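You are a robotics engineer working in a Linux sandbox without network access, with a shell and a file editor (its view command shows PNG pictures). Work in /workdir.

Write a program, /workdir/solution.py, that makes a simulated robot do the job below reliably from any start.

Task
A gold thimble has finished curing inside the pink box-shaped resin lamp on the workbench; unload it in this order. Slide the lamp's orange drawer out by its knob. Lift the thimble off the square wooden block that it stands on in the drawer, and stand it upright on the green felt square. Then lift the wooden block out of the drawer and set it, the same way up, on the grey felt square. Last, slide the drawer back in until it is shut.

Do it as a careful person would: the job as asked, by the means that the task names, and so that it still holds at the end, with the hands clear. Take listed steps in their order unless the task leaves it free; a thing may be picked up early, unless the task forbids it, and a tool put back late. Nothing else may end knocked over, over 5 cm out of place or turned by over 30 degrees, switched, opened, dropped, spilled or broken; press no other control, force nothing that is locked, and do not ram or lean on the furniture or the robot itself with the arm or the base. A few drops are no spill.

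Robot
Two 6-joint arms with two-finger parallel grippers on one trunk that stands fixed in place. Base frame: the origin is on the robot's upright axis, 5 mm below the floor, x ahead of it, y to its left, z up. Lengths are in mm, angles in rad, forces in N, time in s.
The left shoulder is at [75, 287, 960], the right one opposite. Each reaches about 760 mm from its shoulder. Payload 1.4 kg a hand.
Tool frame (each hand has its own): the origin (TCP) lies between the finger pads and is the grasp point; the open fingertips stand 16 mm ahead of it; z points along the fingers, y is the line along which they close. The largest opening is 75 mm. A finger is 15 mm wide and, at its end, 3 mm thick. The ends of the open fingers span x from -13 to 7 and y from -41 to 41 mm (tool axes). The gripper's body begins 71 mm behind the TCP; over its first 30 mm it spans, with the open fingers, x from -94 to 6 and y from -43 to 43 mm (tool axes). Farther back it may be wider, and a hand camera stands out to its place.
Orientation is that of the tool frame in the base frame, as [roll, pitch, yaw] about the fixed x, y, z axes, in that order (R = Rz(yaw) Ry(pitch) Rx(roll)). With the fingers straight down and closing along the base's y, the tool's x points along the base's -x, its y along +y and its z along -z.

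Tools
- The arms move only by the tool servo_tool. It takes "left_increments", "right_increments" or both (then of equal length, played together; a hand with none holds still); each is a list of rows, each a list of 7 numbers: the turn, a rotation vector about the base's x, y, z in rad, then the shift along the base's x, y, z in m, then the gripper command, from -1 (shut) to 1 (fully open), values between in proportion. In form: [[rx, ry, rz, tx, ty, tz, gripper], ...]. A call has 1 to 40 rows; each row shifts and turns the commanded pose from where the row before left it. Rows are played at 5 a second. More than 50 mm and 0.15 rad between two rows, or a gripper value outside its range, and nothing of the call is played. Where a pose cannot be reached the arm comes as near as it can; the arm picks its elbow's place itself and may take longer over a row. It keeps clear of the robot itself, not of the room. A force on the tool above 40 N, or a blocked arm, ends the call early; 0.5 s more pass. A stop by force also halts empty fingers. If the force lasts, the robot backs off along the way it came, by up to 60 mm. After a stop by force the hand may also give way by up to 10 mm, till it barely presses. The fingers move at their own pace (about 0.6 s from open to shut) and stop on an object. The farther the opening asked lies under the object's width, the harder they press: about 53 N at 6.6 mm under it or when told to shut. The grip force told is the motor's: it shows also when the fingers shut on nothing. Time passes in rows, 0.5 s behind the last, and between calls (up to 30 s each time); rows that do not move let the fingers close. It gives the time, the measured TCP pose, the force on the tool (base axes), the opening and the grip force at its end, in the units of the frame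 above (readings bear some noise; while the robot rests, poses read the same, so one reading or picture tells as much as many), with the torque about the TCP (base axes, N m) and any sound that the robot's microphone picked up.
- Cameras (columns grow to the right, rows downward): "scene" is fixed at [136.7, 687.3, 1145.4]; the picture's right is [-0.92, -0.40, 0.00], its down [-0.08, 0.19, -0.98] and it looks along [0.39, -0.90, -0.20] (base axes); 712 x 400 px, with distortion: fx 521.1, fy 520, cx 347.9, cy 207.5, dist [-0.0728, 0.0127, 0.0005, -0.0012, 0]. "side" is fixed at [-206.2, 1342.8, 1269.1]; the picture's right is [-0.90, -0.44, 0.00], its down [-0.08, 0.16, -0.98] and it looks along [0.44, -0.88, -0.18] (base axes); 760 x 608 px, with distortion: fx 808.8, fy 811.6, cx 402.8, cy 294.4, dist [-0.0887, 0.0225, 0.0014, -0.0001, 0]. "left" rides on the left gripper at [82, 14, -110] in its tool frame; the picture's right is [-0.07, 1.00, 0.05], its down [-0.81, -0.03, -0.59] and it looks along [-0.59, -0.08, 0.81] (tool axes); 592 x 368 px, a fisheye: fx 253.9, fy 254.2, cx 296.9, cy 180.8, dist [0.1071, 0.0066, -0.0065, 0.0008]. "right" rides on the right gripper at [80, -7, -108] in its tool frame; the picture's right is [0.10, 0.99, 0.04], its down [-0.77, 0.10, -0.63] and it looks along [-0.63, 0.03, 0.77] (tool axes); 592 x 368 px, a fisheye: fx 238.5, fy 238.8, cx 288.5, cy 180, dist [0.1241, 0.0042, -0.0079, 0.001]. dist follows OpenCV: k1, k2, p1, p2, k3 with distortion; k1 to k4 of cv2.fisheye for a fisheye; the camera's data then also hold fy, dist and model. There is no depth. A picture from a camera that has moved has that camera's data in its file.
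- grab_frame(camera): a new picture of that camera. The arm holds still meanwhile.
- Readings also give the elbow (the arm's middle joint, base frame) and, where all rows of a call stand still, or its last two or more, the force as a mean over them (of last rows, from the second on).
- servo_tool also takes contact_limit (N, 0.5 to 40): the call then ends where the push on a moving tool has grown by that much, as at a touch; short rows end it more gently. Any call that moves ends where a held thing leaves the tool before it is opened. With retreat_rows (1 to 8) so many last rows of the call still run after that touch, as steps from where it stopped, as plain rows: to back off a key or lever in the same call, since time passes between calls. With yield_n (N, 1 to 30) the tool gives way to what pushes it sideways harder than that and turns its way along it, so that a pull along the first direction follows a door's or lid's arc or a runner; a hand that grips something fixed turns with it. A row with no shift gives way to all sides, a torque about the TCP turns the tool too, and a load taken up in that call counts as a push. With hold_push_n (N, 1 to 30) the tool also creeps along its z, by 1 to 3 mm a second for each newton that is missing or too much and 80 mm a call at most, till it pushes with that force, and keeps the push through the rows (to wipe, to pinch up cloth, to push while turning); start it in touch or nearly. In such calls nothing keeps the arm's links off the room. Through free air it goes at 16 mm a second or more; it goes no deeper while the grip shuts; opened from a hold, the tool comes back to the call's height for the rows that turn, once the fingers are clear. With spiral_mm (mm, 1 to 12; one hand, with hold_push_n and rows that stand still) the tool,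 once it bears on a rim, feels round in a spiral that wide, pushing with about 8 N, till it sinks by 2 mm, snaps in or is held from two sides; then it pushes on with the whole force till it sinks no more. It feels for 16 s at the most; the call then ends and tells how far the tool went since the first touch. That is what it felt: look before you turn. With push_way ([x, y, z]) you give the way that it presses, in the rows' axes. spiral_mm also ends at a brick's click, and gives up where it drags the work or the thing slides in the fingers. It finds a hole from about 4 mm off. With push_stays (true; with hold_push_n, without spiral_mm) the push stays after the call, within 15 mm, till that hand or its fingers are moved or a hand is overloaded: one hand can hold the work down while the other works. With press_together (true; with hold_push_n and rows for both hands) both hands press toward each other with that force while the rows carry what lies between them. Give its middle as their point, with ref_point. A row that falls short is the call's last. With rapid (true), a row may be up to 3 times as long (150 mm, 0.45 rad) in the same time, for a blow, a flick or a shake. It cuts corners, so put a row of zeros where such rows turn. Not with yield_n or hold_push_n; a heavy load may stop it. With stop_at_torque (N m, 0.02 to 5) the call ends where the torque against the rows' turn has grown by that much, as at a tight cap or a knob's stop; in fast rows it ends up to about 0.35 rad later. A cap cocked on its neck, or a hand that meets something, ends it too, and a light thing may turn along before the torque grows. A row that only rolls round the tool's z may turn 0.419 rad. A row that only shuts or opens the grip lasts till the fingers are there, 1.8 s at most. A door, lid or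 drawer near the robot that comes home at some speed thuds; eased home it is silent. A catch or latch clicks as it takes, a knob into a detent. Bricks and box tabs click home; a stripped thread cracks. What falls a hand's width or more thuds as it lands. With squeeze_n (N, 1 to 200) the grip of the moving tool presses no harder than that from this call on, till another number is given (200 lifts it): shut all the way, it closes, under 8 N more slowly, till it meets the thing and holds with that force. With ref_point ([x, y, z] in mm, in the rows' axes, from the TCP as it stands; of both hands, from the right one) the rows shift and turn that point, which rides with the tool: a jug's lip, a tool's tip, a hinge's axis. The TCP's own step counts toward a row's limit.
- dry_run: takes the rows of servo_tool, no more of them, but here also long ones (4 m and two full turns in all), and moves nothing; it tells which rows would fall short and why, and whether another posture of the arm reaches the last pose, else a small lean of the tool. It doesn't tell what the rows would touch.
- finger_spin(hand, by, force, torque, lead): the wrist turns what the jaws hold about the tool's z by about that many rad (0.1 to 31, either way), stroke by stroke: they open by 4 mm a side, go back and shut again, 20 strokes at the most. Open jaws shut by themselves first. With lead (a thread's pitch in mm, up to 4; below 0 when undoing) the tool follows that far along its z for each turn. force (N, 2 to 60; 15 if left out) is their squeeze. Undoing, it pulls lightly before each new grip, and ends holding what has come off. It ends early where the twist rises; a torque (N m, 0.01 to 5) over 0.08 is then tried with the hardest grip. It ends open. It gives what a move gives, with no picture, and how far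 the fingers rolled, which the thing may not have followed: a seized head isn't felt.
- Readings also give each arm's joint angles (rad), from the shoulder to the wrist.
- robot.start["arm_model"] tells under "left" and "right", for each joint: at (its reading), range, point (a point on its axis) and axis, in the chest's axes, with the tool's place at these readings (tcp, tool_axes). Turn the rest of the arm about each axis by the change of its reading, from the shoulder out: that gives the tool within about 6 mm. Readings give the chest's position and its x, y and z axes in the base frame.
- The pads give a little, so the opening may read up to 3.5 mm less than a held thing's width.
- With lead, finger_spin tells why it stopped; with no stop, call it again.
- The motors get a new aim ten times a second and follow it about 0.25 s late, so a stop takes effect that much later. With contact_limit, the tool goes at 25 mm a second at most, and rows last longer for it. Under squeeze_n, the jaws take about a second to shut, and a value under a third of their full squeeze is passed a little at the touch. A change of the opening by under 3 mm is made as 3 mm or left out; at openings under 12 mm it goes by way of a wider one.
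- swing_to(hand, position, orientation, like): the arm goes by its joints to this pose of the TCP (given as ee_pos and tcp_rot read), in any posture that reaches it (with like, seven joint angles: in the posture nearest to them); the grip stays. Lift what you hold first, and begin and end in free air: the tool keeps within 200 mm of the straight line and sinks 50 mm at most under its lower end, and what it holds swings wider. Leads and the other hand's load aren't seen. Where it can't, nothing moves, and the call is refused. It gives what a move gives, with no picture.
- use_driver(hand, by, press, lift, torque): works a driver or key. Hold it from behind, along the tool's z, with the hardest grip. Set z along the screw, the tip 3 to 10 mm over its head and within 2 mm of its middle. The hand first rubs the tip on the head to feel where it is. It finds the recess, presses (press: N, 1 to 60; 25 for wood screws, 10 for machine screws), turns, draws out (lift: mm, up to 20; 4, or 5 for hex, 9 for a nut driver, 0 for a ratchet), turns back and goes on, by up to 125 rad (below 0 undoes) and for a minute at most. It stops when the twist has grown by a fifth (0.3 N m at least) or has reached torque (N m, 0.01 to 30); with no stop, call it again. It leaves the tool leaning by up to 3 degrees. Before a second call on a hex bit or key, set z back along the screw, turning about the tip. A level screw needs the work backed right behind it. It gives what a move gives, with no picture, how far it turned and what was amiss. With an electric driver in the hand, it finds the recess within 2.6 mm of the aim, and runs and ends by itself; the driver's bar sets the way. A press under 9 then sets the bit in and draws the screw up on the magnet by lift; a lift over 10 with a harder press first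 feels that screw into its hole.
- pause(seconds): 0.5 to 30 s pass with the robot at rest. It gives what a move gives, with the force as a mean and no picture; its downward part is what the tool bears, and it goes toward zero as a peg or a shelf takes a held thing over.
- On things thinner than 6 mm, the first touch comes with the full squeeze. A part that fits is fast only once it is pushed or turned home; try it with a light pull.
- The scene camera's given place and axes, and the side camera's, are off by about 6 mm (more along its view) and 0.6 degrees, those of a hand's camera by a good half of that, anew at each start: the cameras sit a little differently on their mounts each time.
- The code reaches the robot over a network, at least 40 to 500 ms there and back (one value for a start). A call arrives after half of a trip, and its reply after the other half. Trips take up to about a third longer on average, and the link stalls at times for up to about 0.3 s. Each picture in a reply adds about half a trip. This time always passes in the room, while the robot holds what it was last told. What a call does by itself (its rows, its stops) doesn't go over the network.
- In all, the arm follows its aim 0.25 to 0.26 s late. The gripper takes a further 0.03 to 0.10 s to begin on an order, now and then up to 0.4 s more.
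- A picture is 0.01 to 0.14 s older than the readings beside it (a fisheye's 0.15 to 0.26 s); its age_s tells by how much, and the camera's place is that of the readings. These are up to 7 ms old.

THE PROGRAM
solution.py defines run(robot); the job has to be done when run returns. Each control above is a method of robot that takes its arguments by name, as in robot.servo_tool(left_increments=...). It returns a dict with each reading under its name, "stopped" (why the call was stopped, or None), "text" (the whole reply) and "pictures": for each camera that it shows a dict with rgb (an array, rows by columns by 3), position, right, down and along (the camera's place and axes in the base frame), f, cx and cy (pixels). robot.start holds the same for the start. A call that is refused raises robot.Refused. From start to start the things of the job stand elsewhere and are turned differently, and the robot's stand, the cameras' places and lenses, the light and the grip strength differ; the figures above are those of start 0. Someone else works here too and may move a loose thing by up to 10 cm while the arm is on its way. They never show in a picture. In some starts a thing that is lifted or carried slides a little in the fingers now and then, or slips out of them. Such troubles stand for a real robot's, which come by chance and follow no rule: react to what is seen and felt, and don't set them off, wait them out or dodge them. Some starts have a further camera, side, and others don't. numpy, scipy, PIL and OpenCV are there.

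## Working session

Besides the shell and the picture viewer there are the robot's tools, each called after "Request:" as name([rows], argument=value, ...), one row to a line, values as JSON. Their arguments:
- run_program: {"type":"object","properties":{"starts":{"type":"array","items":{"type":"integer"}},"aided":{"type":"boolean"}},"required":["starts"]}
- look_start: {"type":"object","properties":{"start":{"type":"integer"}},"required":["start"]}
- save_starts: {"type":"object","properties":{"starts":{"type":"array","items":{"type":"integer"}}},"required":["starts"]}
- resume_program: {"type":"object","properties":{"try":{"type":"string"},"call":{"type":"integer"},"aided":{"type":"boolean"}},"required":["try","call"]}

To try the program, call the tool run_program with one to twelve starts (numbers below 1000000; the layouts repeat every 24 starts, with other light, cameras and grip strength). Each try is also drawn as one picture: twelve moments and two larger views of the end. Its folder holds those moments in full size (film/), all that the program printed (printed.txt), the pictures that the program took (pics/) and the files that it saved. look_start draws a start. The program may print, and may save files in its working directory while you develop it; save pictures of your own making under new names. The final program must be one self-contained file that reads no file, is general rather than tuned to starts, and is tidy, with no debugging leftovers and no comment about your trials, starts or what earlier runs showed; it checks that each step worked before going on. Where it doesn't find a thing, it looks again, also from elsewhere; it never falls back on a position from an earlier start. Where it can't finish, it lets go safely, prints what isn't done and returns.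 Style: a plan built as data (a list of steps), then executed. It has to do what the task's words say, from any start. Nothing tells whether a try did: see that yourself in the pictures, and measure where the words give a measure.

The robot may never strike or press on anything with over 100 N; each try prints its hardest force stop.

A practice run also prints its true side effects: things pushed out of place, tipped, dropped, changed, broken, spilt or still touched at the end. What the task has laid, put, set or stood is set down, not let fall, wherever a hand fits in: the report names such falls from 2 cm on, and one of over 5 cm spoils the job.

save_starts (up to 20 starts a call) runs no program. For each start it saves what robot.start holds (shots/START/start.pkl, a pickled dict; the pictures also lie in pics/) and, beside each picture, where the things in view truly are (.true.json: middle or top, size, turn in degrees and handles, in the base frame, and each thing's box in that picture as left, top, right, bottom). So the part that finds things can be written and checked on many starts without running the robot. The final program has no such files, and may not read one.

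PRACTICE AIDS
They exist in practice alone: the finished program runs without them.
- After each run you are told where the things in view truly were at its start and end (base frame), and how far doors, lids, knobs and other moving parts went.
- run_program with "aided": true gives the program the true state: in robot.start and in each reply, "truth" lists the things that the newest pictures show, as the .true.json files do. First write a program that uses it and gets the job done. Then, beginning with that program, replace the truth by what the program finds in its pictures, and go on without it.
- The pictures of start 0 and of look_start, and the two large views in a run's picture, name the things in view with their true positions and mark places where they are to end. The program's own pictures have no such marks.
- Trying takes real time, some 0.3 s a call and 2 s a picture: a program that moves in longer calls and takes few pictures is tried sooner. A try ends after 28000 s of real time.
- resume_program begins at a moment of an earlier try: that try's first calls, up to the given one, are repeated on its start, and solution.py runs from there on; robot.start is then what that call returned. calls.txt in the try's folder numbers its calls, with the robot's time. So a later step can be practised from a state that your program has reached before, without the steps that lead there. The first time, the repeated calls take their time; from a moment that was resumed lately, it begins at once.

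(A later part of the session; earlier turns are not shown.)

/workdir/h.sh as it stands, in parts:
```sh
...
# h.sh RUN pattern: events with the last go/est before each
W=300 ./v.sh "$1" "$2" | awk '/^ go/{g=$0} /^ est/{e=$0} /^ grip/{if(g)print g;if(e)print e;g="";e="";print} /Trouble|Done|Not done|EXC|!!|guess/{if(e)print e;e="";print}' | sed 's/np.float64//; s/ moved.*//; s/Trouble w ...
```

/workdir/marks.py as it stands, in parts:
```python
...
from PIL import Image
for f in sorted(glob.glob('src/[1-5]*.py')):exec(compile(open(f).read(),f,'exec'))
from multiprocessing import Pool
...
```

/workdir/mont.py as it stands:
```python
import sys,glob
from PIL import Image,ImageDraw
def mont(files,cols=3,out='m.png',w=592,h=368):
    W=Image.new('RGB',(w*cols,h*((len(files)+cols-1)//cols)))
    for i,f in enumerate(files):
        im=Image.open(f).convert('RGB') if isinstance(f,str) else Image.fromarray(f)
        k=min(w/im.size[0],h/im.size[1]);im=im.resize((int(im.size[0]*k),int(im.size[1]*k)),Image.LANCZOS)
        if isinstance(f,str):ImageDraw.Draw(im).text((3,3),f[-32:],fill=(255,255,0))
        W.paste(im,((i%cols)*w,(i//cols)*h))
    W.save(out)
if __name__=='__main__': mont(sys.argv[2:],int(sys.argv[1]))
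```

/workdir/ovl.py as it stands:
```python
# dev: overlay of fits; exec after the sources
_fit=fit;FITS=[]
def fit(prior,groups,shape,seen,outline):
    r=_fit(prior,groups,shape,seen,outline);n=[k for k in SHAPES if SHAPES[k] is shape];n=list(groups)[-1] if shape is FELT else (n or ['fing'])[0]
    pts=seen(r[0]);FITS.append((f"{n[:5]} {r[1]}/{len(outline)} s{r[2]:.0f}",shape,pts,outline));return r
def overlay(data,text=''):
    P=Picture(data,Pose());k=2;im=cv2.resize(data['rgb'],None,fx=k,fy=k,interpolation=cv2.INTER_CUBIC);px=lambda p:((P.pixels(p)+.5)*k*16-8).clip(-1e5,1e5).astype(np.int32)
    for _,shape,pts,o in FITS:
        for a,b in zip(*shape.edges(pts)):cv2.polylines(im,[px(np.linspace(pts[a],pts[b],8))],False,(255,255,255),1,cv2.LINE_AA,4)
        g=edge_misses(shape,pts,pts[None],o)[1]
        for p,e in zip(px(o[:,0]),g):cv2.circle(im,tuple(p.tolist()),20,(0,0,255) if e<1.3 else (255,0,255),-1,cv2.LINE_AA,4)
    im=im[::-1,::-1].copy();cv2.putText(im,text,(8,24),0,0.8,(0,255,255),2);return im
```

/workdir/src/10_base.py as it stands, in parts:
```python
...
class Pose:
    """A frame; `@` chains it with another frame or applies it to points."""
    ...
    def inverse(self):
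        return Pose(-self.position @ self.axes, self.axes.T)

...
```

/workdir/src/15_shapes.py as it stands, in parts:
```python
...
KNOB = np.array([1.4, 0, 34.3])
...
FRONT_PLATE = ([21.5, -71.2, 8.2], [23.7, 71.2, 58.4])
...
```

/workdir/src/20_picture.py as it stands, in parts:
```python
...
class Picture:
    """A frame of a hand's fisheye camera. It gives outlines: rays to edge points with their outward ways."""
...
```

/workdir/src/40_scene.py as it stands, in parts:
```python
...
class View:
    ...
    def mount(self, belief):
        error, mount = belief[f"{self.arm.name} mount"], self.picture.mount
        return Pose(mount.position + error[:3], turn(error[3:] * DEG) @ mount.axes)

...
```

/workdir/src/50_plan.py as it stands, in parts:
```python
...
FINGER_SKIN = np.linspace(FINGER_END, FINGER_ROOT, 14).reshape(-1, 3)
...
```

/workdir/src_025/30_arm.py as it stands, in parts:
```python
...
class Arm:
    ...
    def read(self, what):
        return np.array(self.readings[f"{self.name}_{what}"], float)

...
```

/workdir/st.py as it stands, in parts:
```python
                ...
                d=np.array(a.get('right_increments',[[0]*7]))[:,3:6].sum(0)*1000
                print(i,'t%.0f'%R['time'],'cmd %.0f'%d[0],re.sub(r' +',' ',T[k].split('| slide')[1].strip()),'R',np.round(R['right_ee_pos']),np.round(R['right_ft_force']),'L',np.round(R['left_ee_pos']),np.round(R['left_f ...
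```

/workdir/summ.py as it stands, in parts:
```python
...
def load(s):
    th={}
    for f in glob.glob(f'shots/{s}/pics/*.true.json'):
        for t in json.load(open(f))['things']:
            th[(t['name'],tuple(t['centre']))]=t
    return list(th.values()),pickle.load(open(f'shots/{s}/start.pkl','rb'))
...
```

Request:
run_program(starts=[2402,2404,2412,2413,2419,2420], aided=true)

```text
start 2402: the program ran to its end; ended at 225 s after 151 calls; force stops 0; side effects: none; picture: runs/028_start2402/film.png
truly, at the start (base frame, mm): resin lamp tray middle [669.0, -110.0, 876.0], slid to 0.0 (shut 0.0, open 105.0); thimble middle [674.0, -111.0, 904.0], turned -95.0 degrees; felt patch middle [383.0, -257.0, 859.0], turned 39.0 degrees; printing block middle [674.0, -111.0, 882.0], turned -95.0 degrees; felt patch middle [520.0, 7.0, 859.0], turned 144.0 degrees; resin pendant middle [395.0, -140.0, 860.0], turned -41.0 degrees; resin pendant middle [392.0, -57.0, 860.0], turned -66.0 degrees; wooden tag middle [462.0, 216.0, 859.0], turned -62.0 degrees; felt flower middle [421.0, 135.0, 859.0], turned -96.0 degrees; leather patch middle [445.0, 491.0, 859.0], turned -95.0 degrees; tape cassette middle [460.0, -375.0, 865.0], turned -143.0 degrees; embosser crank middle [580.0, 470.0, 915.0], turned to 0.0 degrees (shut 0.0, open 1080.0); chipboard tag middle [353.0, -472.0, 858.0], turned -93.0 degrees; leather patch middle [453.0, 581.0, 859.0], turned -95.0 degrees; label printer text key middle [619.0, -292.0, 908.0], slid to -0.0 (shut 0.0, open 3.0); resin lamp start key middle [660.0, -160.0, 948.0], slid to -0.0 (shut 0.0, open 3.0)
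truly, at the end (base frame, mm): resin lamp tray middle [671.0, -110.0, 876.0], slid to 0.0 (shut 0.0, open 105.0); thimble middle [383.0, -257.0, 873.0], turned -106.0 degrees; felt patch middle [383.0, -257.0, 859.0], turned 39.0 degrees; printing block middle [521.0, 12.0, 874.0], turned -29.0 degrees; felt patch middle [520.0, 7.0, 859.0], turned 144.0 degrees; wooden tag middle [462.0, 216.0, 859.0], turned -62.0 degrees; felt flower middle [421.0, 135.0, 859.0], turned -96.0 degrees; resin pendant middle [395.0, -140.0, 860.0], turned -41.0 degrees; tape cassette middle [460.0, -375.0, 865.0], turned -143.0 degrees; resin pendant middle [392.0, -57.0, 860.0], turned -66.0 degrees; chipboard tag middle [353.0, -472.0, 858.0], turned -93.0 degrees; label printer text key middle [619.0, -292.0, 908.0], slid to -0.0 (shut 0.0, open 3.0); label printer print key middle [613.0, -361.0, 908.0], slid to -0.0 (shut 0.0, open 3.0); leather patch middle [445.0, 491.0, 859.0], turned -95.0 degrees; glue gun dock power switch middle [621.0, 85.0, 881.0], turned to -10.0 degrees (shut -10.0, open 10.0); glue gun trigger middle [673.0, 110.0, 956.0], slid to -0.0 (shut 0.0, open 9.0)
truly, parts that move: resin lamp tray slides from 0 (shut) to 105 (open) mm: 0 at the start, 0 to 101.4 on the way, 0 at the end; embosser crank turns from 0 (shut) to 1080 (open) degrees: 0 at the start, 0 to 0 on the way, 0 at the end; label printer text key slides from 0 (shut) to 3 (open) mm: -0 at the start, -0 to -0 on the way, -0 at the end; resin lamp start key slides from 0 (shut) to 3 (open) mm: -0 at the start, -0 to -0 on the way, -0 at the end; glue gun dock power switch turns from -10 (shut) to 10 (open) degrees: -10 at the start, -10 to -10 on the way, -10 at the end; glue gun trigger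 slides from 0 (shut) to 9 (open) mm: -0 at the start, -0 to -0 on the way, -0 at the end; label printer print key slides from 0 (shut) to 3 (open) mm: -0 at the start, -0 to -0 on the way, -0 at the end

start 2404: the program ran to its end; ended at 199 s after 149 calls; force stops 0; side effects: none; picture: runs/028_start2404/film.png
truly, at the start (base frame, mm): resin lamp tray middle [692.0, -113.0, 876.0], slid to 0.0 (shut 0.0, open 105.0); thimble middle [698.0, -113.0, 906.0], turned -96.0 degrees; felt patch middle [446.0, -286.0, 860.0], turned 74.0 degrees; printing block middle [698.0, -113.0, 882.0], turned -96.0 degrees; felt patch middle [536.0, 5.0, 860.0], turned -12.0 degrees; resin pendant middle [405.0, -127.0, 860.0], turned -72.0 degrees; resin pendant middle [414.0, -58.0, 860.0], turned -124.0 degrees; felt flower middle [436.0, 127.0, 859.0], turned -92.0 degrees; wooden tag middle [444.0, 252.0, 859.0], turned -66.0 degrees; tape cassette middle [436.0, -430.0, 865.0], turned -106.0 degrees; chipboard tag middle [410.0, -510.0, 858.0], turned -100.0 degrees; label printer text key middle [638.0, -293.0, 908.0], slid to -0.0 (shut 0.0, open 3.0); label printer print key middle [631.0, -363.0, 909.0], slid to -0.0 (shut 0.0, open 3.0); resin lamp start key middle [682.0, -162.0, 948.0], slid to -0.0 (shut 0.0, open 3.0); glue gun dock power switch middle [648.0, 83.0, 881.0], turned to -10.0 degrees (shut -10.0, open 10.0); rubber stamp middle [501.0, -544.0, 892.0], turned -69.0 degrees
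truly, at the end (base frame, mm): resin lamp tray middle [692.0, -113.0, 876.0], slid to 0.0 (shut 0.0, open 105.0); thimble middle [446.0, -287.0, 874.0], turned -116.0 degrees; felt patch middle [446.0, -286.0, 860.0], turned 74.0 degrees; printing block middle [531.0, 13.0, 875.0], turned -13.0 degrees; felt patch middle [536.0, 5.0, 860.0], turned -12.0 degrees; wooden tag middle [444.0, 252.0, 859.0], turned -66.0 degrees; resin pendant middle [405.0, -127.0, 860.0], turned -72.0 degrees; felt flower middle [436.0, 127.0, 859.0], turned -92.0 degrees; resin pendant middle [414.0, -58.0, 860.0], turned -124.0 degrees; tape cassette middle [436.0, -430.0, 865.0], turned -106.0 degrees; label printer text key middle [638.0, -293.0, 908.0], slid to -0.0 (shut 0.0, open 3.0); label printer print key middle [631.0, -363.0, 909.0], slid to -0.0 (shut 0.0, open 3.0); resin lamp start key middle [683.0, -162.0, 949.0], slid to -0.0 (shut 0.0, open 3.0); leather patch middle [482.0, 493.0, 859.0], turned -96.0 degrees; chipboard tag middle [410.0, -510.0, 858.0], turned -100.0 degrees; embosser crank middle [616.0, 469.0, 915.0], turned to 0.0 degrees (shut 0.0, open 1080.0)
truly, parts that move: resin lamp tray slides from 0 (shut) to 105 (open) mm: 0 at the start, 0 to 105 on the way, 0 at the end; label printer text key slides from 0 (shut) to 3 (open) mm: -0 at the start, -0 to -0 on the way, -0 at the end; label printer print key slides from 0 (shut) to 3 (open) mm: -0 at the start, -0 to -0 on the way, -0 at the end; resin lamp start key slides from 0 (shut) to 3 (open) mm: -0 at the start, -0 to -0 on the way, -0 at the end; glue gun dock power switch turns from -10 (shut) to 10 (open) degrees: -10 at the start, -10 to -10 on the way, -10 at the end; embosser crank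 turns from 0 (shut) to 1080 (open) degrees: 0 at the start, 0 to 0 on the way, 0 at the end; glue gun trigger slides from 0 (shut) to 9 (open) mm: -0 at the start, -0 to -0 on the way, -0 at the end

start 2412: the program ran to its end; ended at 385 s after 256 calls; force stops 0; side effects: none; picture: runs/028_start2412/film.png
truly, at the start (base frame, mm): resin lamp tray middle [752.0, -35.0, 879.0], slid to 0.0 (shut 0.0, open 105.0); thimble middle [757.0, -35.0, 907.0], turned -88.0 degrees; felt patch middle [559.0, -244.0, 862.0], turned -104.0 degrees; printing block middle [757.0, -35.0, 885.0], turned -88.0 degrees; felt patch middle [589.0, 60.0, 862.0], turned 138.0 degrees; resin pendant middle [475.0, -96.0, 863.0], turned -66.0 degrees; resin pendant middle [471.0, -15.0, 863.0], turned -66.0 degrees; felt flower middle [476.0, 177.0, 862.0], turned -93.0 degrees; wooden tag middle [494.0, 312.0, 862.0], turned -71.0 degrees; tape cassette middle [559.0, -384.0, 868.0], turned -52.0 degrees; chipboard tag middle [489.0, -459.0, 861.0], turned -96.0 degrees; label printer text key middle [723.0, -221.0, 911.0], slid to -0.0 (shut 0.0, open 3.0)
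truly, at the end (base frame, mm): resin lamp tray middle [755.0, -35.0, 879.0], slid to 0.0 (shut 0.0, open 105.0); thimble middle [561.0, -246.0, 875.0], turned -106.0 degrees; felt patch middle [559.0, -244.0, 862.0], turned -104.0 degrees; printing block middle [579.0, 61.0, 877.0], turned -24.0 degrees; felt patch middle [589.0, 58.0, 862.0], turned 139.0 degrees; felt flower middle [476.0, 177.0, 862.0], turned -93.0 degrees; wooden tag middle [494.0, 312.0, 862.0], turned -71.0 degrees; resin pendant middle [475.0, -96.0, 863.0], turned -66.0 degrees; resin pendant middle [471.0, -15.0, 863.0], turned -66.0 degrees; tape cassette middle [559.0, -384.0, 868.0], turned -52.0 degrees; chipboard tag middle [489.0, -459.0, 861.0], turned -96.0 degrees; leather patch middle [459.0, 536.0, 862.0], turned -88.0 degrees; glue gun dock power switch middle [681.0, 152.0, 884.0], turned to -10.0 degrees (shut -10.0, open 10.0); rubber stamp middle [602.0, -470.0, 895.0], turned -144.0 degrees; label printer text key middle [723.0, -221.0, 911.0], slid to -0.0 (shut 0.0, open 3.0); glue gun trigger middle [730.0, 184.0, 959.0], slid to -0.0 (shut 0.0, open 9.0)
truly, parts that move: resin lamp tray slides from 0 (shut) to 105 (open) mm: 0 at the start, 0 to 105 on the way, 0 at the end; label printer text key slides from 0 (shut) to 3 (open) mm: -0 at the start, -0 to -0 on the way, -0 at the end; glue gun dock power switch turns from -10 (shut) to 10 (open) degrees: -10 at the start, -10 to -10 on the way, -10 at the end; glue gun trigger slides from 0 (shut) to 9 (open) mm: -0 at the start, -0 to -0 on the way, -0 at the end; embosser crank turns from 0 (shut) to 1080 (open) degrees: 0 at the start, 0 to 0 on the way, 0 at the end; resin lamp start key slides from 0 (shut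) to 3 (open) mm: -0 at the start, -0 to -0 on the way, -0 at the end; label printer print key slides from 0 (shut) to 3 (open) mm: -0 at the start, -0 to -0 on the way, -0 at the end

start 2413: the program ran to its end; ended at 177 s after 143 calls; force stops 0; side effects: none; picture: runs/028_start2413/film.png
truly, at the start (base frame, mm): resin lamp tray middle [671.0, 57.0, 871.0], slid to 0.0 (shut 0.0, open 105.0); felt patch middle [407.0, -197.0, 854.0], turned -136.0 degrees; printing block middle [677.0, 57.0, 877.0], turned -88.0 degrees; felt patch middle [486.0, 258.0, 854.0], turned 105.0 degrees; resin pendant middle [387.0, 72.0, 855.0], turned -67.0 degrees; resin pendant middle [394.0, -5.0, 855.0], turned -135.0 degrees; felt flower middle [380.0, 271.0, 854.0], turned -92.0 degrees; wooden tag middle [414.0, 359.0, 854.0], turned -95.0 degrees; tape cassette middle [520.0, -250.0, 860.0], turned -109.0 degrees; chipboard tag middle [441.0, -375.0, 853.0], turned -64.0 degrees; glue gun dock power switch middle [601.0, 245.0, 876.0], turned to -10.0 degrees (shut -10.0, open 10.0); label printer text key middle [643.0, -129.0, 903.0], slid to -0.0 (shut 0.0, open 3.0); label printer print key middle [645.0, -199.0, 903.0], slid to -0.0 (shut 0.0, open 3.0); resin lamp start key middle [669.0, 7.0, 943.0], slid to -0.0 (shut 0.0, open 3.0); glue gun trigger middle [650.0, 276.0, 951.0], slid to -0.0 (shut 0.0, open 9.0); rubber stamp middle [593.0, -334.0, 887.0], turned -78.0 degrees
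truly, at the end (base frame, mm): resin lamp tray middle [671.0, 57.0, 871.0], slid to 0.0 (shut 0.0, open 105.0); thimble middle [407.0, -198.0, 869.0], turned -105.0 degrees; felt patch middle [407.0, -197.0, 854.0], turned -136.0 degrees; printing block middle [481.0, 261.0, 869.0], turned -97.0 degrees; felt patch middle [486.0, 258.0, 854.0], turned 105.0 degrees; felt flower middle [380.0, 271.0, 854.0], turned -92.0 degrees; wooden tag middle [414.0, 359.0, 854.0], turned -95.0 degrees; tape cassette middle [520.0, -250.0, 860.0], turned -109.0 degrees; chipboard tag middle [441.0, -375.0, 853.0], turned -64.0 degrees; resin pendant middle [387.0, 72.0, 855.0], turned -67.0 degrees; glue gun dock power switch middle [601.0, 245.0, 876.0], turned to -10.0 degrees (shut -10.0, open 10.0); glue gun trigger middle [650.0, 276.0, 951.0], slid to -0.0 (shut 0.0, open 9.0); rubber stamp middle [593.0, -334.0, 887.0], turned -78.0 degrees; resin pendant middle [394.0, -5.0, 855.0], turned -135.0 degrees; label printer print key middle [645.0, -199.0, 903.0], slid to -0.0 (shut 0.0, open 3.0); glue gun middle [675.0, 277.0, 941.0], turned -88.0 degrees
truly, parts that move: resin lamp tray slides from 0 (shut) to 105 (open) mm: 0 at the start, 0 to 101.9 on the way, 0 at the end; glue gun dock power switch turns from -10 (shut) to 10 (open) degrees: -10 at the start, -10 to -10 on the way, -10 at the end; label printer text key slides from 0 (shut) to 3 (open) mm: -0 at the start, -0 to -0 on the way, -0 at the end; label printer print key slides from 0 (shut) to 3 (open) mm: -0 at the start, -0 to -0 on the way, -0 at the end; resin lamp start key slides from 0 (shut) to 3 (open) mm: -0 at the start, -0 to -0 on the way, -0 at the end; glue gun trigger slides from 0 (shut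) to 9 (open) mm: -0 at the start, -0 to -0 on the way, -0 at the end; embosser crank turns from 0 (shut) to 1080 (open) degrees: 0 at the start, 0 to 0 on the way, 0 at the end

start 2419: the program ran to its end; ended at 259 s after 182 calls; force stops 0; side effects: none; picture: runs/028_start2419/film.png
truly, at the start (base frame, mm): resin lamp tray middle [731.0, 35.0, 886.0], slid to 0.0 (shut 0.0, open 105.0); thimble middle [737.0, 35.0, 914.0], turned -83.0 degrees; felt patch middle [574.0, 8.0, 870.0], turned -10.0 degrees; printing block middle [737.0, 35.0, 892.0], turned -83.0 degrees; felt patch middle [521.0, 218.0, 870.0], turned -96.0 degrees; tape cassette middle [567.0, -362.0, 875.0], turned -48.0 degrees; chipboard tag middle [531.0, -441.0, 868.0], turned -75.0 degrees; felt flower middle [428.0, 210.0, 869.0], turned -82.0 degrees; rubber stamp middle [621.0, -443.0, 902.0], turned -89.0 degrees; resin pendant middle [477.0, -32.0, 870.0], turned -84.0 degrees; resin pendant middle [467.0, 29.0, 870.0], turned -132.0 degrees; sign board middle [558.0, -589.0, 873.0], turned -83.0 degrees; label printer print key middle [727.0, -222.0, 918.0], slid to -0.0 (shut 0.0, open 3.0); ink pad middle [717.0, -416.0, 873.0], turned -135.0 degrees; wooden tag middle [411.0, 374.0, 869.0], turned -107.0 degrees; label printer text key middle [719.0, -153.0, 918.0], slid to -0.0 (shut 0.0, open 3.0)
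truly, at the end (base frame, mm): resin lamp tray middle [732.0, 35.0, 886.0], slid to 0.0 (shut 0.0, open 105.0); thimble middle [554.0, 8.0, 883.0], turned -68.0 degrees; felt patch middle [574.0, 8.0, 870.0], turned -10.0 degrees; printing block middle [518.0, 213.0, 884.0], turned -99.0 degrees; felt patch middle [521.0, 218.0, 870.0], turned -96.0 degrees; felt flower middle [428.0, 210.0, 869.0], turned -82.0 degrees; wooden tag middle [411.0, 374.0, 869.0], turned -107.0 degrees; tape cassette middle [567.0, -362.0, 875.0], turned -48.0 degrees; resin pendant middle [477.0, -32.0, 870.0], turned -84.0 degrees; resin pendant middle [467.0, 29.0, 870.0], turned -132.0 degrees; chipboard tag middle [531.0, -441.0, 868.0], turned -75.0 degrees; glue gun dock power switch middle [645.0, 216.0, 891.0], turned to -10.0 degrees (shut -10.0, open 10.0); glue gun trigger middle [692.0, 252.0, 966.0], slid to -0.0 (shut 0.0, open 9.0); rubber stamp middle [621.0, -443.0, 902.0], turned -89.0 degrees; glue gun middle [717.0, 255.0, 956.0], turned -83.0 degrees; glue gun dock middle [687.0, 251.0, 887.0], turned -83.0 degrees
truly, parts that move: resin lamp tray slides from 0 (shut) to 105 (open) mm: 0 at the start, 0 to 102.9 on the way, 0 at the end; label printer print key slides from 0 (shut) to 3 (open) mm: -0 at the start, -0 to -0 on the way, -0 at the end; label printer text key slides from 0 (shut) to 3 (open) mm: -0 at the start, -0 to -0 on the way, -0 at the end; glue gun dock power switch turns from -10 (shut) to 10 (open) degrees: -10 at the start, -10 to -10 on the way, -10 at the end; glue gun trigger slides from 0 (shut) to 9 (open) mm: -0 at the start, -0 to -0 on the way, -0 at the end; resin lamp start key slides from 0 (shut) to 3 (open) mm: -0 at the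 start, -0 to -0 on the way, -0 at the end

start 2420: the program ran to its end; ended at 200 s after 149 calls; force stops 0; side effects: none; picture: runs/028_start2420/film.png
truly, at the start (base frame, mm): resin lamp tray middle [670.0, -39.0, 879.0], slid to 0.0 (shut 0.0, open 105.0); felt patch middle [396.0, -224.0, 863.0], turned 43.0 degrees; felt patch middle [407.0, 85.0, 863.0], turned -89.0 degrees; resin pendant middle [387.0, -81.0, 863.0], turned -89.0 degrees; felt flower middle [381.0, 182.0, 862.0], turned -86.0 degrees; resin pendant middle [408.0, -16.0, 863.0], turned -120.0 degrees; wooden tag middle [384.0, 238.0, 862.0], turned -67.0 degrees; tape cassette middle [485.0, -400.0, 868.0], turned -93.0 degrees; label printer text key middle [638.0, -224.0, 911.0], slid to -0.0 (shut 0.0, open 3.0); glue gun dock power switch middle [603.0, 151.0, 884.0], turned to -10.0 degrees (shut -10.0, open 10.0); resin lamp start key middle [666.0, -89.0, 951.0], slid to -0.0 (shut 0.0, open 3.0); label printer print key middle [639.0, -294.0, 911.0], slid to -0.0 (shut 0.0, open 3.0); chipboard tag middle [434.0, -493.0, 861.0], turned -95.0 degrees; glue gun trigger middle [653.0, 181.0, 959.0], slid to -0.0 (shut 0.0, open 9.0); glue gun dock middle [648.0, 181.0, 880.0], turned -89.0 degrees; label printer middle [676.0, -258.0, 886.0], turned -89.0 degrees
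truly, at the end (base frame, mm): resin lamp tray middle [673.0, -39.0, 879.0], slid to 0.0 (shut 0.0, open 105.0); thimble middle [400.0, -226.0, 877.0], turned -103.0 degrees; felt patch middle [397.0, -225.0, 863.0], turned 43.0 degrees; printing block middle [407.0, 87.0, 877.0], turned -42.0 degrees; felt patch middle [407.0, 85.0, 863.0], turned -89.0 degrees; wooden tag middle [384.0, 238.0, 862.0], turned -67.0 degrees; felt flower middle [381.0, 182.0, 862.0], turned -86.0 degrees; resin pendant middle [387.0, -81.0, 863.0], turned -89.0 degrees; tape cassette middle [485.0, -400.0, 868.0], turned -93.0 degrees; glue gun dock power switch middle [603.0, 151.0, 884.0], turned to -10.0 degrees (shut -10.0, open 10.0); glue gun trigger middle [653.0, 181.0, 959.0], slid to -0.0 (shut 0.0, open 9.0); label printer text key middle [638.0, -224.0, 911.0], slid to -0.0 (shut 0.0, open 3.0); resin pendant middle [408.0, -16.0, 863.0], turned -120.0 degrees; label printer print key middle [639.0, -294.0, 911.0], slid to -0.0 (shut 0.0, open 3.0); glue gun middle [678.0, 182.0, 949.0], turned -89.0 degrees; glue gun dock middle [648.0, 181.0, 880.0], turned -89.0 degrees
truly, parts that move: resin lamp tray slides from 0 (shut) to 105 (open) mm: 0 at the start, 0 to 100.1 on the way, 0 at the end; label printer text key slides from 0 (shut) to 3 (open) mm: -0 at the start, -0 to -0 on the way, -0 at the end; glue gun dock power switch turns from -10 (shut) to 10 (open) degrees: -10 at the start, -10 to -10 on the way, -10 at the end; resin lamp start key slides from 0 (shut) to 3 (open) mm: -0 at the start, -0 to -0 on the way, -0 at the end; label printer print key slides from 0 (shut) to 3 (open) mm: -0 at the start, -0 to -0 on the way, -0 at the end; glue gun trigger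 slides from 0 (shut) to 9 (open) mm: -0 at the start, -0 to -0 on the way, -0 at the end; embosser crank turns from 0 (shut) to 1080 (open) degrees: 0 at the start, 0 to 0 on the way, 0 at the end; embosser roller turns from 0 (shut) to 360 (open) degrees: 0 at the start, 0 to 0 on the way, 0 at the end
```

```bash
cd /workdir && for r in runs/028_*; do echo $r $(grep -c Done $r/dev.txt); grep -E "Trouble|Not done|EXC" $r/dev.txt | cut -c1-170; done; echo; sed -n '/Done: stand the thimble/,/Done: see that the block does/p' runs/028_start2412/dev.txt | grep -E "^  go|grip|guess|est block|Trouble|Done|^  L" | sed 's/fing [^,]*,//; s/\(err \[[^]]*\]\) \[[^]]*\]/\1/; s/ F .*//; s/ lamp \[.*//; s/np.float64//; s/  */ /g; s/| jump.*|/|/' | cut -c1-125 | head -64
```

```text
runs/028_start2402 9
runs/028_start2404 9
runs/028_start2412 9
Trouble with 'see that the block does not overhang its felt': the hand did not get to the lamp
Trouble with 'see that the block does not overhang its felt': stopped in row 4 (left hand): the held thing left the tool; the commanded pose is now the measured one
Trouble with 'see that the block does not overhang its felt': stopped in row 4 (left hand): the held thing left the tool; the commanded pose is now the measured one
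runs/028_start2413 9
runs/028_start2419 9
Trouble with 'set the block on the grey felt': stopped in row 7 (left hand): the held thing left the tool; the commanded pose is now the measured one
runs/028_start2420 9

Done: stand the thimble on the green felt
 go l t88 [ 359. 395. 1051.] pitch 22 yaw 11 err [-0.3 0.3 1.2]
 go r t91 [ 606. -39. 1011.] pitch 49 yaw 6 err [-2.4 -0.9 0.1]
 go r t92 [605. -39. 980.] pitch 49 yaw 6 err [ -3.5 -1.3 -11.5]
 L28 r | drawe 226/248 s2, green 47/48 s0, grey 125/129 s2, lamp 30/31 s1, thimb 14/18 s1 B0.29 | slide 101.7
 go r t94 [639. -36. 946.] pitch 50 yaw 6 err [ 1.9 3.2 -0.3]
 L29 r | drawe 289/312 s8, green 0/59 s0, green 24/59 s0, grey 67/69 s5, lamp 34/41 s1 B0.27 | slide 102.7
 go r t96 [648. -38. 912.] pitch 50 yaw 5 err [0. 0.2 1.2]
 L30 r | drawe 296/330 s1, grey 54/55 s0, lamp 35/39 s3 B0.13 | slide 103.7
 go r t97 [649. -38. 906.] pitch 49 yaw 5 err [-0.5 -1.1 0.5]
 grip r (0,) None 25.9 moved [ 0.5 0.2 -0.3]
 go r t101 [649. -39. 940.] pitch 49 yaw 5 err [-1.6 -1.1 -4. ]
 L31 r | drawe 323/329 s1, green 0/51 s0, green 25/51 s0, grey 55/57 s0 | slide 103.8
 est block right [651.9 -53.7 42. ] tilt 0 true ([651.0, -41.0], 42.0, 1)
 go r t109 [591. 76. 935.] pitch 53 yaw 63 err [-1.4 -1.5 -7.6]
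 L32 r | drawe 169/217 s5, grey 120/120 s4, lamp 49/55 s0 | slide 104.2
 est block right [597.1 64.8 29.8] tilt 3 true ([594.0, 78.0], 29.0, 3)
 go r t121 [572. 68. 927.] pitch 49 yaw 7 err [-2.3 -0.7 -8.2]
 L33 r | drawe 142/142 s1, green 0/74 s0, green 26/74 s0, grey 76/87 s5 | slide 104.3
 est block right [577.7 51.7 22.9] tilt 1 true ([576.0, 62.0], 22.0, 1)
 go r t134 [591. 70. 900.] pitch 50 yaw 65 err [-2.4 6.3 4.7]
 L34 r | drawe 78/305 s3, grey 34/46 s1, lamp 21/37 s2 | slide 104.7
 est block right [593.3 67.6 8.6] tilt 1 true ([590.0, 81.0], 5.0, 1)
 grip r ((63.1),) None 0.0 moved [-1.7 0.3 0.2]
 go r t138 [578. 77. 946.] pitch 53 yaw 65 err [ 1. 1.9 -1.5]
 L35 r | drawe 72/183 s9, drawe 183/183 s1, green 0/68 s0, green 22/68 s0, grey 93/96 s2, lamp 20/61 s0, block 47/62 s3 B0.40
 est block bench [593.3 65.3 6.3] tilt 3 true ([590.0, 81.0], 5.0, 0)
 go r t142 [ 380. -229. 1055.] pitch 33 yaw 36 err [2.6 0.3 0.4]
 L36 r | drawe 74/84 s2, green 71/71 s0, grey 27/27 s0, thimb 15/17 s0, block 20/28 s2 B0.42 | slide 104.6
 est block bench [593.9 68.3 4.7] tilt 2 true ([590.0, 81.0], 5.0, 0)
Done: set the block on the grey felt
 go l t148 [685. 48. 995.] pitch 81 yaw -26 err [-0.2 0.6 -1. ]
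 L37 l | drawe 53/121 s0, drawe 15/121 s2, green 0/202 s0, lamp 37/52 s20 B0.00 | slide 103.2
 go l t150 [735. 6. 969.] pitch 82 yaw -28 err [0.8 1.2 2.2]
 L38 l | lamp 62/91 s29 B0.00 | slide 100.7
 go l t151 [735. 8. 960.] pitch 82 yaw -27 err [ 2.7 0.2 15.7]
 L39 l | lamp 93/95 s7 B0.00 | slide 100.2
Trouble with 'see that the block does not overhang its felt': the hand did not get to the lamp
 go r t152 [ 381. -234. 1049.] pitch 32 yaw 36 err [2. 2.3 4.1]
 L40 r | drawe 78/84 s2, green 71/71 s0, grey 27/27 s0, thimb 14/18 s0 B0.28 | slide 96.6
 grip l ((19.0),) None 0.1 moved [0.3 0.5 0. ]
 go l t156 [ 724. 15. 1010.] pitch 85 yaw -27 err [-0.8 -0.1 -3.4]
 go l t160 [ 365. 244. 1042.] pitch 28 yaw -36 err [-0.3 1.2 -1.9]
 L41 l | drawe 75/81 s2, green 34/38 s0, block 32/46 s4 B0.53 | slide 94.5
 est block bench [591.6 74.7 3.5] tilt 1 true ([591.0, 80.0], 5.0, 0)
 go l t164 [ 661. 49. 1002.] pitch 76 yaw -26 err [-2.9 0.7 -1.5]
 L42 l | drawe 67/90 s9, green 0/168 s0, lamp 44/50 s18 B0.00 | slide 83.2
 go l t166 [725. 12. 969.] pitch 76 yaw -26 err [1.1 0.3 0.5]
 L43 l | drawe 65/177 s2, drawe 64/177 s1, lamp 68/71 s2 B0.00 | slide 82.5
 go l t168 [729. 11. 960.] pitch 76 yaw -26 err [ 0.8 -0.2 2.4]
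 L44 l | drawe 101/197 s4, lamp 77/83 s9 B0.00 | slide 79.3
 go l t169 [732. 9. 953.] pitch 76 yaw -26 err [ 0.3 -0.5 3.8]
 go l t170 [732. 9. 953.] pitch 76 yaw -26 err [ 0.6 -0.4 4.1]
 go l t171 [732. 10. 949.] pitch 76 yaw -26 err [ 2. -0.3 10.5]
 L45 l | drawe 166/231 s17, lamp 39/78 s12 B0.00 | slide 78.7
 go r t178 [546. -81. 954.] pitch 58 yaw 32 err [-2.3 -1.8 -4.2]
 L46 r | drawe 120/122 s5, green 111/113 s4, grey 55/56 s6, lamp 9/14 s0, thimb 26/33 s1, block 32/40 s1 B0.50 | slide 79.3
 est block bench [596.9 74. 3. ] tilt 1 true ([588.0, 82.0], 5.0, 0)
 go r t180 [580. -51. 925.] pitch 58 yaw 32 err [-3.3 0.3 -3. ]
 L47 r | drawe 124/145 s1, green 62/65 s0, grey 36/38 s0, thimb 21/30 s0, block 52/67 s0 B0.46 | slide 79.5
 est block bench [596.5 73.8 3.2] tilt 1 true ([588.0, 82.0], 5.0, 0)
 go r t182 [594. -41. 911.] pitch 58 yaw 32 err [-3.7 -2.5 -5.2]
 L48 r | drawe 154/188 s2, green 55/59 s1, grey 31/34 s1, block 47/57 s0 B0.46 | slide 79.8
 est block bench [596.1 73.6 3.3] tilt 2 true ([588.0, 82.0], 5.0, 0)
```

```bash
cd /workdir && cat sh2.py | head -20; grep -E "^  L|true slide" runs/028_start2412/dev.txt | awk '/^  L/{s=$0; sub(/.*\| slide/,"",s); printf "\n%s%s%s",$1,$2,s} /true/{printf " T %s %s %s %s %s",$3,$5,$6,$7,$8}' | sed 's/  */ /g' | awk 'NR%3==0 || (NR>35 && NR<49)' | cut -c1-75; for r in 2412 2419; do grep -E "^  go|grip|est block|Trouble|guess" runs/028_start$r/dev.txt | grep -B5 -A0 "held thing" | sed 's/\(err \[[^]]*\]\) \[[^]]*\]/\1/; s/np.float64//; s/  */ /g' | cut -c1-125; done
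```

```text
# sh2.py RUN idx.. : overlays of logged looks -> m.png
import sys,glob,pickle
from mont import mont
for f in sorted(glob.glob('src/[1-4]*.py'))+['ovl.py']:exec(compile(open(f).read(),f,'exec'))
ims=[];raw='raw' in sys.argv
for a in sys.argv[1:]:
    if '_' in a:run=a;L=pickle.load(open(f'runs/{a}/log.pkl','rb'))[1]
    elif a!='raw':
        c,d,F=L[int(a)];FITS.clear()
        for n,parts,senses,pts,o in([] if raw else F):
            s=Shape(pts);s.parts,s.senses=parts,senses;FITS.append((n,s,pts,o))
        ims.append(overlay(d,f'{run} L{a} {c}'))
mont(ims,2,w=900,h=560) if len(ims)<=4 else mont(ims,3,w=640,h=398)
L1r 0.0 lamp [674.5 -46.8 0.8] T 0.0 [682. -38. 895.] 1.7
L4l -0.2 lamp [685.9 -44.1 1.6] T 0.0 [682. -38. 895.] 1.7
L7r -0.4 lamp [681.6 -50.3 1. ] T 0.0 [682. -38. 895.] 1.7
L10l 14.4 lamp [681.6 -51.7 0.9] T 14.5 [681.5 -37.6 895. ]
L13r 89.8 lamp [682.6 -51.2 0.8] T 91.7 [681.7 -37.3 895. ]
L16l 99.5 lamp [680.3 -50.6 1. ] T 105.0 [682. -37.9 895. ]
L19r 99.8 lamp [681.2 -49.9 1.3] T 105.0 [682. -37.9 895. ]
L22r 101.0 lamp [681.6 -51. 1.4] T 105.0 [682. -37.9 895. ]
L25r 101.3 lamp [681. -50.2 1.5] T 105.0 [682. -37.9 895. ]
L28r 101.7 lamp [681. -50.7 1. ] T 105.0 [682. -37.9 895. ]
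L31r 103.8 lamp [683. -50.8 1. ] T 105.0 [682. -37.9 895. ]
L34r 104.7 lamp [683.6 -50.4 0.9] T 87.4 [683.4 -36.3 895. ]
L35r 104.8 lamp [707.5 -47.5 0.2] T 82.9 [684.9 -37.3 895. ]
L36r 104.6 lamp [708.3 -48.6 0.3] T 82.9 [684.9 -37.3 895. ]
L37l 103.2 lamp [705.4 -49.7 0.1] T 82.9 [684.9 -37.3 895. ]
L38l 100.7 lamp [698.4 -44.7 0.7] T 82.9 [684.9 -37.3 895. ]
L39l 100.2 lamp [696.2 -43.3 1.2] T 82.9 [684.9 -37.3 895. ]
L40r 96.6 lamp [696.1 -44.2 1.1] T 82.9 [684.9 -37.3 895. ]
L41l 94.5 lamp [695.5 -44.7 0.9] T 82.9 [684.9 -37.3 895. ]
L42l 83.2 lamp [691.7 -46.6 1. ] T 82.9 [684.9 -37.3 895. ]
L43l 82.5 lamp [690.4 -45.8 1.2] T 82.9 [684.9 -37.3 895. ]
L44l 79.3 lamp [691.4 -48. 1. ] T 82.9 [684.9 -37.3 895. ]
L45l 78.7 lamp [690.8 -48.4 1.3] T 82.9 [684.9 -37.3 895. ]
L46r 79.3 lamp [688.4 -47.9 0.8] T 82.9 [684.9 -37.3 895. ]
L49r 65.9 lamp [688.4 -49.1 -0.3] T 66.5 [684.5 -36.7 895. ]
L52l 49.9 lamp [687.8 -49.2 -0.8] T 51.7 [684.7 -36. 895. ]
L55l 49.8 lamp [689.7 -48.6 0.1] T 51.6 [684.6 -36. 895. ]
L58r 54.8 lamp [688.5 -48.6 -0.5] T 51.6 [684.6 -36. 895. ]
L61l 51.8 lamp [687.9 -47.4 -0.5] T 51.6 [684.6 -36. 895. ]
L64l 50.5 lamp [687.3 -47.5 -0.2] T 51.6 [684.6 -36. 895. ]
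L67l 52.9 lamp [687.4 -47.3 -0.4] T 51.6 [684.6 -36. 895. ]
L70l 50.5 lamp [687. -46.6 -0.4] T 51.6 [684.6 -36. 895. ]
L73l 49.8 lamp [687. -47.9 -0.5] T 51.6 [684.6 -36. 895. ]
L76l 49.4 lamp [688. -48.6 -0.2] T 51.6 [684.6 -36. 895. ]
L79l 49.7 lamp [688.5 -48.3 -0.1] T 51.6 [684.6 -36. 895. ]
L82l 49.7 lamp [691.5 -48.7 -0.4] T 51.6 [684.6 -36. 895. ]
L85r 49.8 lamp [690.6 -49.6 -0.3] T 51.6 [684.6 -36. 895. ]
L88l 26.8 lamp [689.6 -51.2 -0.6] T 29.1 [684.1 -35.4 895. ]
L91r -1.2 lamp [688.8 -52.2 -0.3] T -0.0 [684. -36. 895.] 1.1
L94l -1.0 lamp [691.5 -48.7 -0.1] T 0.0 [684. -36. 895.] 1.1
L97l -0.1 lamp [690.9 -48.8 -0.1] T 0.0 [684. -36. 895.] 1.1
 est block bench [598.2 70.6 3.7] tilt 1 true ([588.0, 81.0], 5.0, 0)
 go l t217 [589. 83. 895.] pitch 35 yaw -27 err [1.2 1.6 1.5] F [ 6.2 -3.2 0.7] w 74.8
 est block bench [598.4 70.5 3.7] tilt 1 true ([588.0, 81.0], 5.0, 0)
 go l t219 [591. 82. 883.] pitch 35 yaw -26 err [2.2 1.2 1.7] F [0.7 1.2 1.9] w 74.8
 grip l (0,) None 25.8 moved [ 0.3 -1.2 -0.6]
Trouble with 'see that the block does not overhang its felt': stopped in row 4 (left hand): the held thing left the tool; the
--
 est block bench [601.6 70.3 3.1] tilt 2 true ([591.0, 81.0], 5.0, 0)
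 go l t258 [593. 82. 894.] pitch 37 yaw -26 err [-0.9 0.8 -3.1] F [0.2 0.2 0.9] w 75.0
 est block bench [602.1 70. 3.6] tilt 1 true ([591.0, 81.0], 5.0, 0)
 go l t260 [596. 80. 887.] pitch 37 yaw -26 err [ 0.5 -1.2 -1.2] F [-8.7 4.8 -1.1] w 75.0
 grip l (0,) None 26.9 moved [ 1.6 -0.8 0.8]
Trouble with 'see that the block does not overhang its felt': stopped in row 4 (left hand): the held thing left the tool; the
 go l t113 [639. 24. 916.] pitch 54 yaw 8 err [ 0.2 1.2 -3.5] F [-0.3 -0.3 1. ] w 74.6
 go l t115 [641. 24. 908.] pitch 55 yaw 8 err [-0.4 -0.8 -0.6] F [ 4.3 -2.9 -0.3] w 74.6
 grip l (0,) None 26.1 moved [0. 0. 0.]
 go l t119 [640. 23. 942.] pitch 55 yaw 8 err [0. 0.6 1.1] F [-7.9 4.5 -0.9] w 49.3
 est block left [643.2 20.2 47.2] tilt 0 true ([645.0, 27.0], 49.0, 0)
Trouble with 'set the block on the grey felt': stopped in row 7 (left hand): the held thing left the tool; the commanded pose
```

```bash
cd /workdir && python - <<'E'
import pickle,numpy as np
for r in('2412','2419'):
    C,L,st=pickle.load(open(f'runs/028_start{r}/log.pkl','rb'))
    for i,c in enumerate(C):
        if c[0]=='servo' and c[2]['stopped']:
            print(r,'call',i,'look',sum(x[0]=='grab' for x in C[:i]))
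            for j in range(i-2,i+3):
                o=C[j][2]
                if C[j][0]=='servo':print('   ',j,o['time'],o['left_ee_pos'],'w',o['left_grip_width'],o['left_finger_force'],o['left_ft_force'],[f'{k}:{v}' for k,v in o.items() if 'sound' in k or 'heard' in k])
            for j in range(i,i+14):
                t=[t for t in C[j][2].get('truth',[]) if t['name']=='printing block']
                if t and C[j][0]=='grab':print('    after',t[0]['centre'],t[0]['tilt'],t[0]['yaw']);break
E
grep -c "held thing" runs/*/dev.txt runs/*/printed.txt | grep -v ':0' | tr '\n' ' '
```

```text
2412 call 149 look 58
    147 218.6 [592.9, 82.9, 884.6] w 74.8 0.0 [0.7, 1.2, 1.9] []
    148 221.2 [593.2, 81.7, 884.0] w 49.4 25.8 [2.2, -0.4, 2.9] []
    149 223.1 [597.2, 82.1, 921.2] w 20.2 0.0 [4.4, -1.9, 0.2] []
    150 225.5 [596.1, 83.2, 918.7] w 0.0 28.3 [-2.5, 1.5, -1.3] []
    after [591.0, 81.0, 877.0] 0 -27.0
2412 call 174 look 66
    172 259.5 [596.4, 79.0, 885.8] w 75.0 0.0 [-8.7, 4.8, -1.1] []
    173 262.2 [598.0, 78.2, 886.6] w 49.4 26.9 [2.2, -1.3, 2.4] []
    174 265.1 [598.9, 78.6, 918.4] w 0.0 0.1 [-0.5, 0.9, 0.3] []
    175 267.5 [599.0, 78.6, 918.5] w 0.0 32.4 [-0.7, 0.3, -0.8] []
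    after [592.0, 79.0, 877.0] 0 -32.0
2419 call 87 look 38
    85 119.2 [640.2, 23.7, 942.9] w 49.3 26.3 [-7.9, 4.5, -0.9] []
    87 122.8 [626.2, 106.0, 940.4] w 9.6 0.1 [-3.1, 1.3, -1.3] []
    88 125.3 [626.1, 105.5, 940.5] w 0.0 40.5 [0.1, 0.1, -0.3] []
    after [620.0, 108.0, 887.0] 18 -75.0
runs/015_start132/dev.txt:1 runs/016_start26/dev.txt:2 runs/018_start1/dev.txt:4 runs/019_start210/dev.txt:2 runs/021_start20/dev.txt:2 runs/021_start209/dev.txt:4 runs/023_start243/dev.txt:2 runs/028_start2412/dev.txt:4 runs/028_start2419/dev.txt:2 runs/026_start1034/printed.txt:2 
```

```bash
cd /workdir && grep -A1 -E "^  L3[2-5] " runs/028_start2412/dev.txt | grep true | cut -c1-40; python sh2.py 028_start2412 raw 32 33 34 35 && python - <<'E'
from PIL import Image
im=Image.open('/workdir/m.png');im.resize((1200,int(im.size[1]*1200/im.size[0]))).save('/workdir/m.png')
import glob,pickle
for f in sorted(glob.glob('src/[1-5]*.py')):exec(compile(open(f).read(),f,'exec'))
np.set_printoptions(suppress=True,precision=0)
C,L,st=pickle.load(open('runs/028_start2412/log.pkl','rb'));G=[c for c in C if c[0]=='grab']
D=Pose(*st['cams'][33][2]['drawer']).inverse()
for i in(32,33,34):
    cam=st['cams'][i];o=[c[2] for c in C[:C.index(G[i]) if 0 else [id(c) for c in C].index(id(G[i]))] if c[0]=='servo'][-1]
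    tool=Pose(o['right_ee_pos'],Rotation.from_euler('xyz',o['right_tcp_rot']).as_matrix());p=Picture(L[i][1],tool);H=D@Pose(cam[0],cam[1])@p.mount.inverse()
    f=FINGER_SKIN+Y*25;P=H@np.vstack([f,f*(1,-1,1)]);d=np.linalg.norm(np.maximum(FRONT_PLATE[0]-P,P-FRONT_PLATE[1]).clip(0),axis=1)
    print(i,'tcp',H.position,'cam',D@cam[0],'finger-plate',d.min().round(1),P[d.argmin()],'cam-knob',np.linalg.norm(D@cam[0]-KNOB).round())
E
```

```text
       true slide 105.0 lamp [682.  -37.
       true slide 105.0 lamp [682.  -37.
       true slide 87.4 lamp [683.4 -36.3
       true slide 82.9 lamp [684.9 -37.3
32 tcp [ 17. 113.  52.] cam [-39. -13.  62.] finger-plate 11.8 [27. 79. 66.] cam-knob 51.0
33 tcp [ -3. 104.  46.] cam [-140.   88.   62.] finger-plate 8.8 [13. 75. 58.] cam-knob 169.0
34 tcp [ 15. 116.  31.] cam [-39. -11.  44.] finger-plate 1.9 [20. 70. 58.] cam-knob 43.0
```

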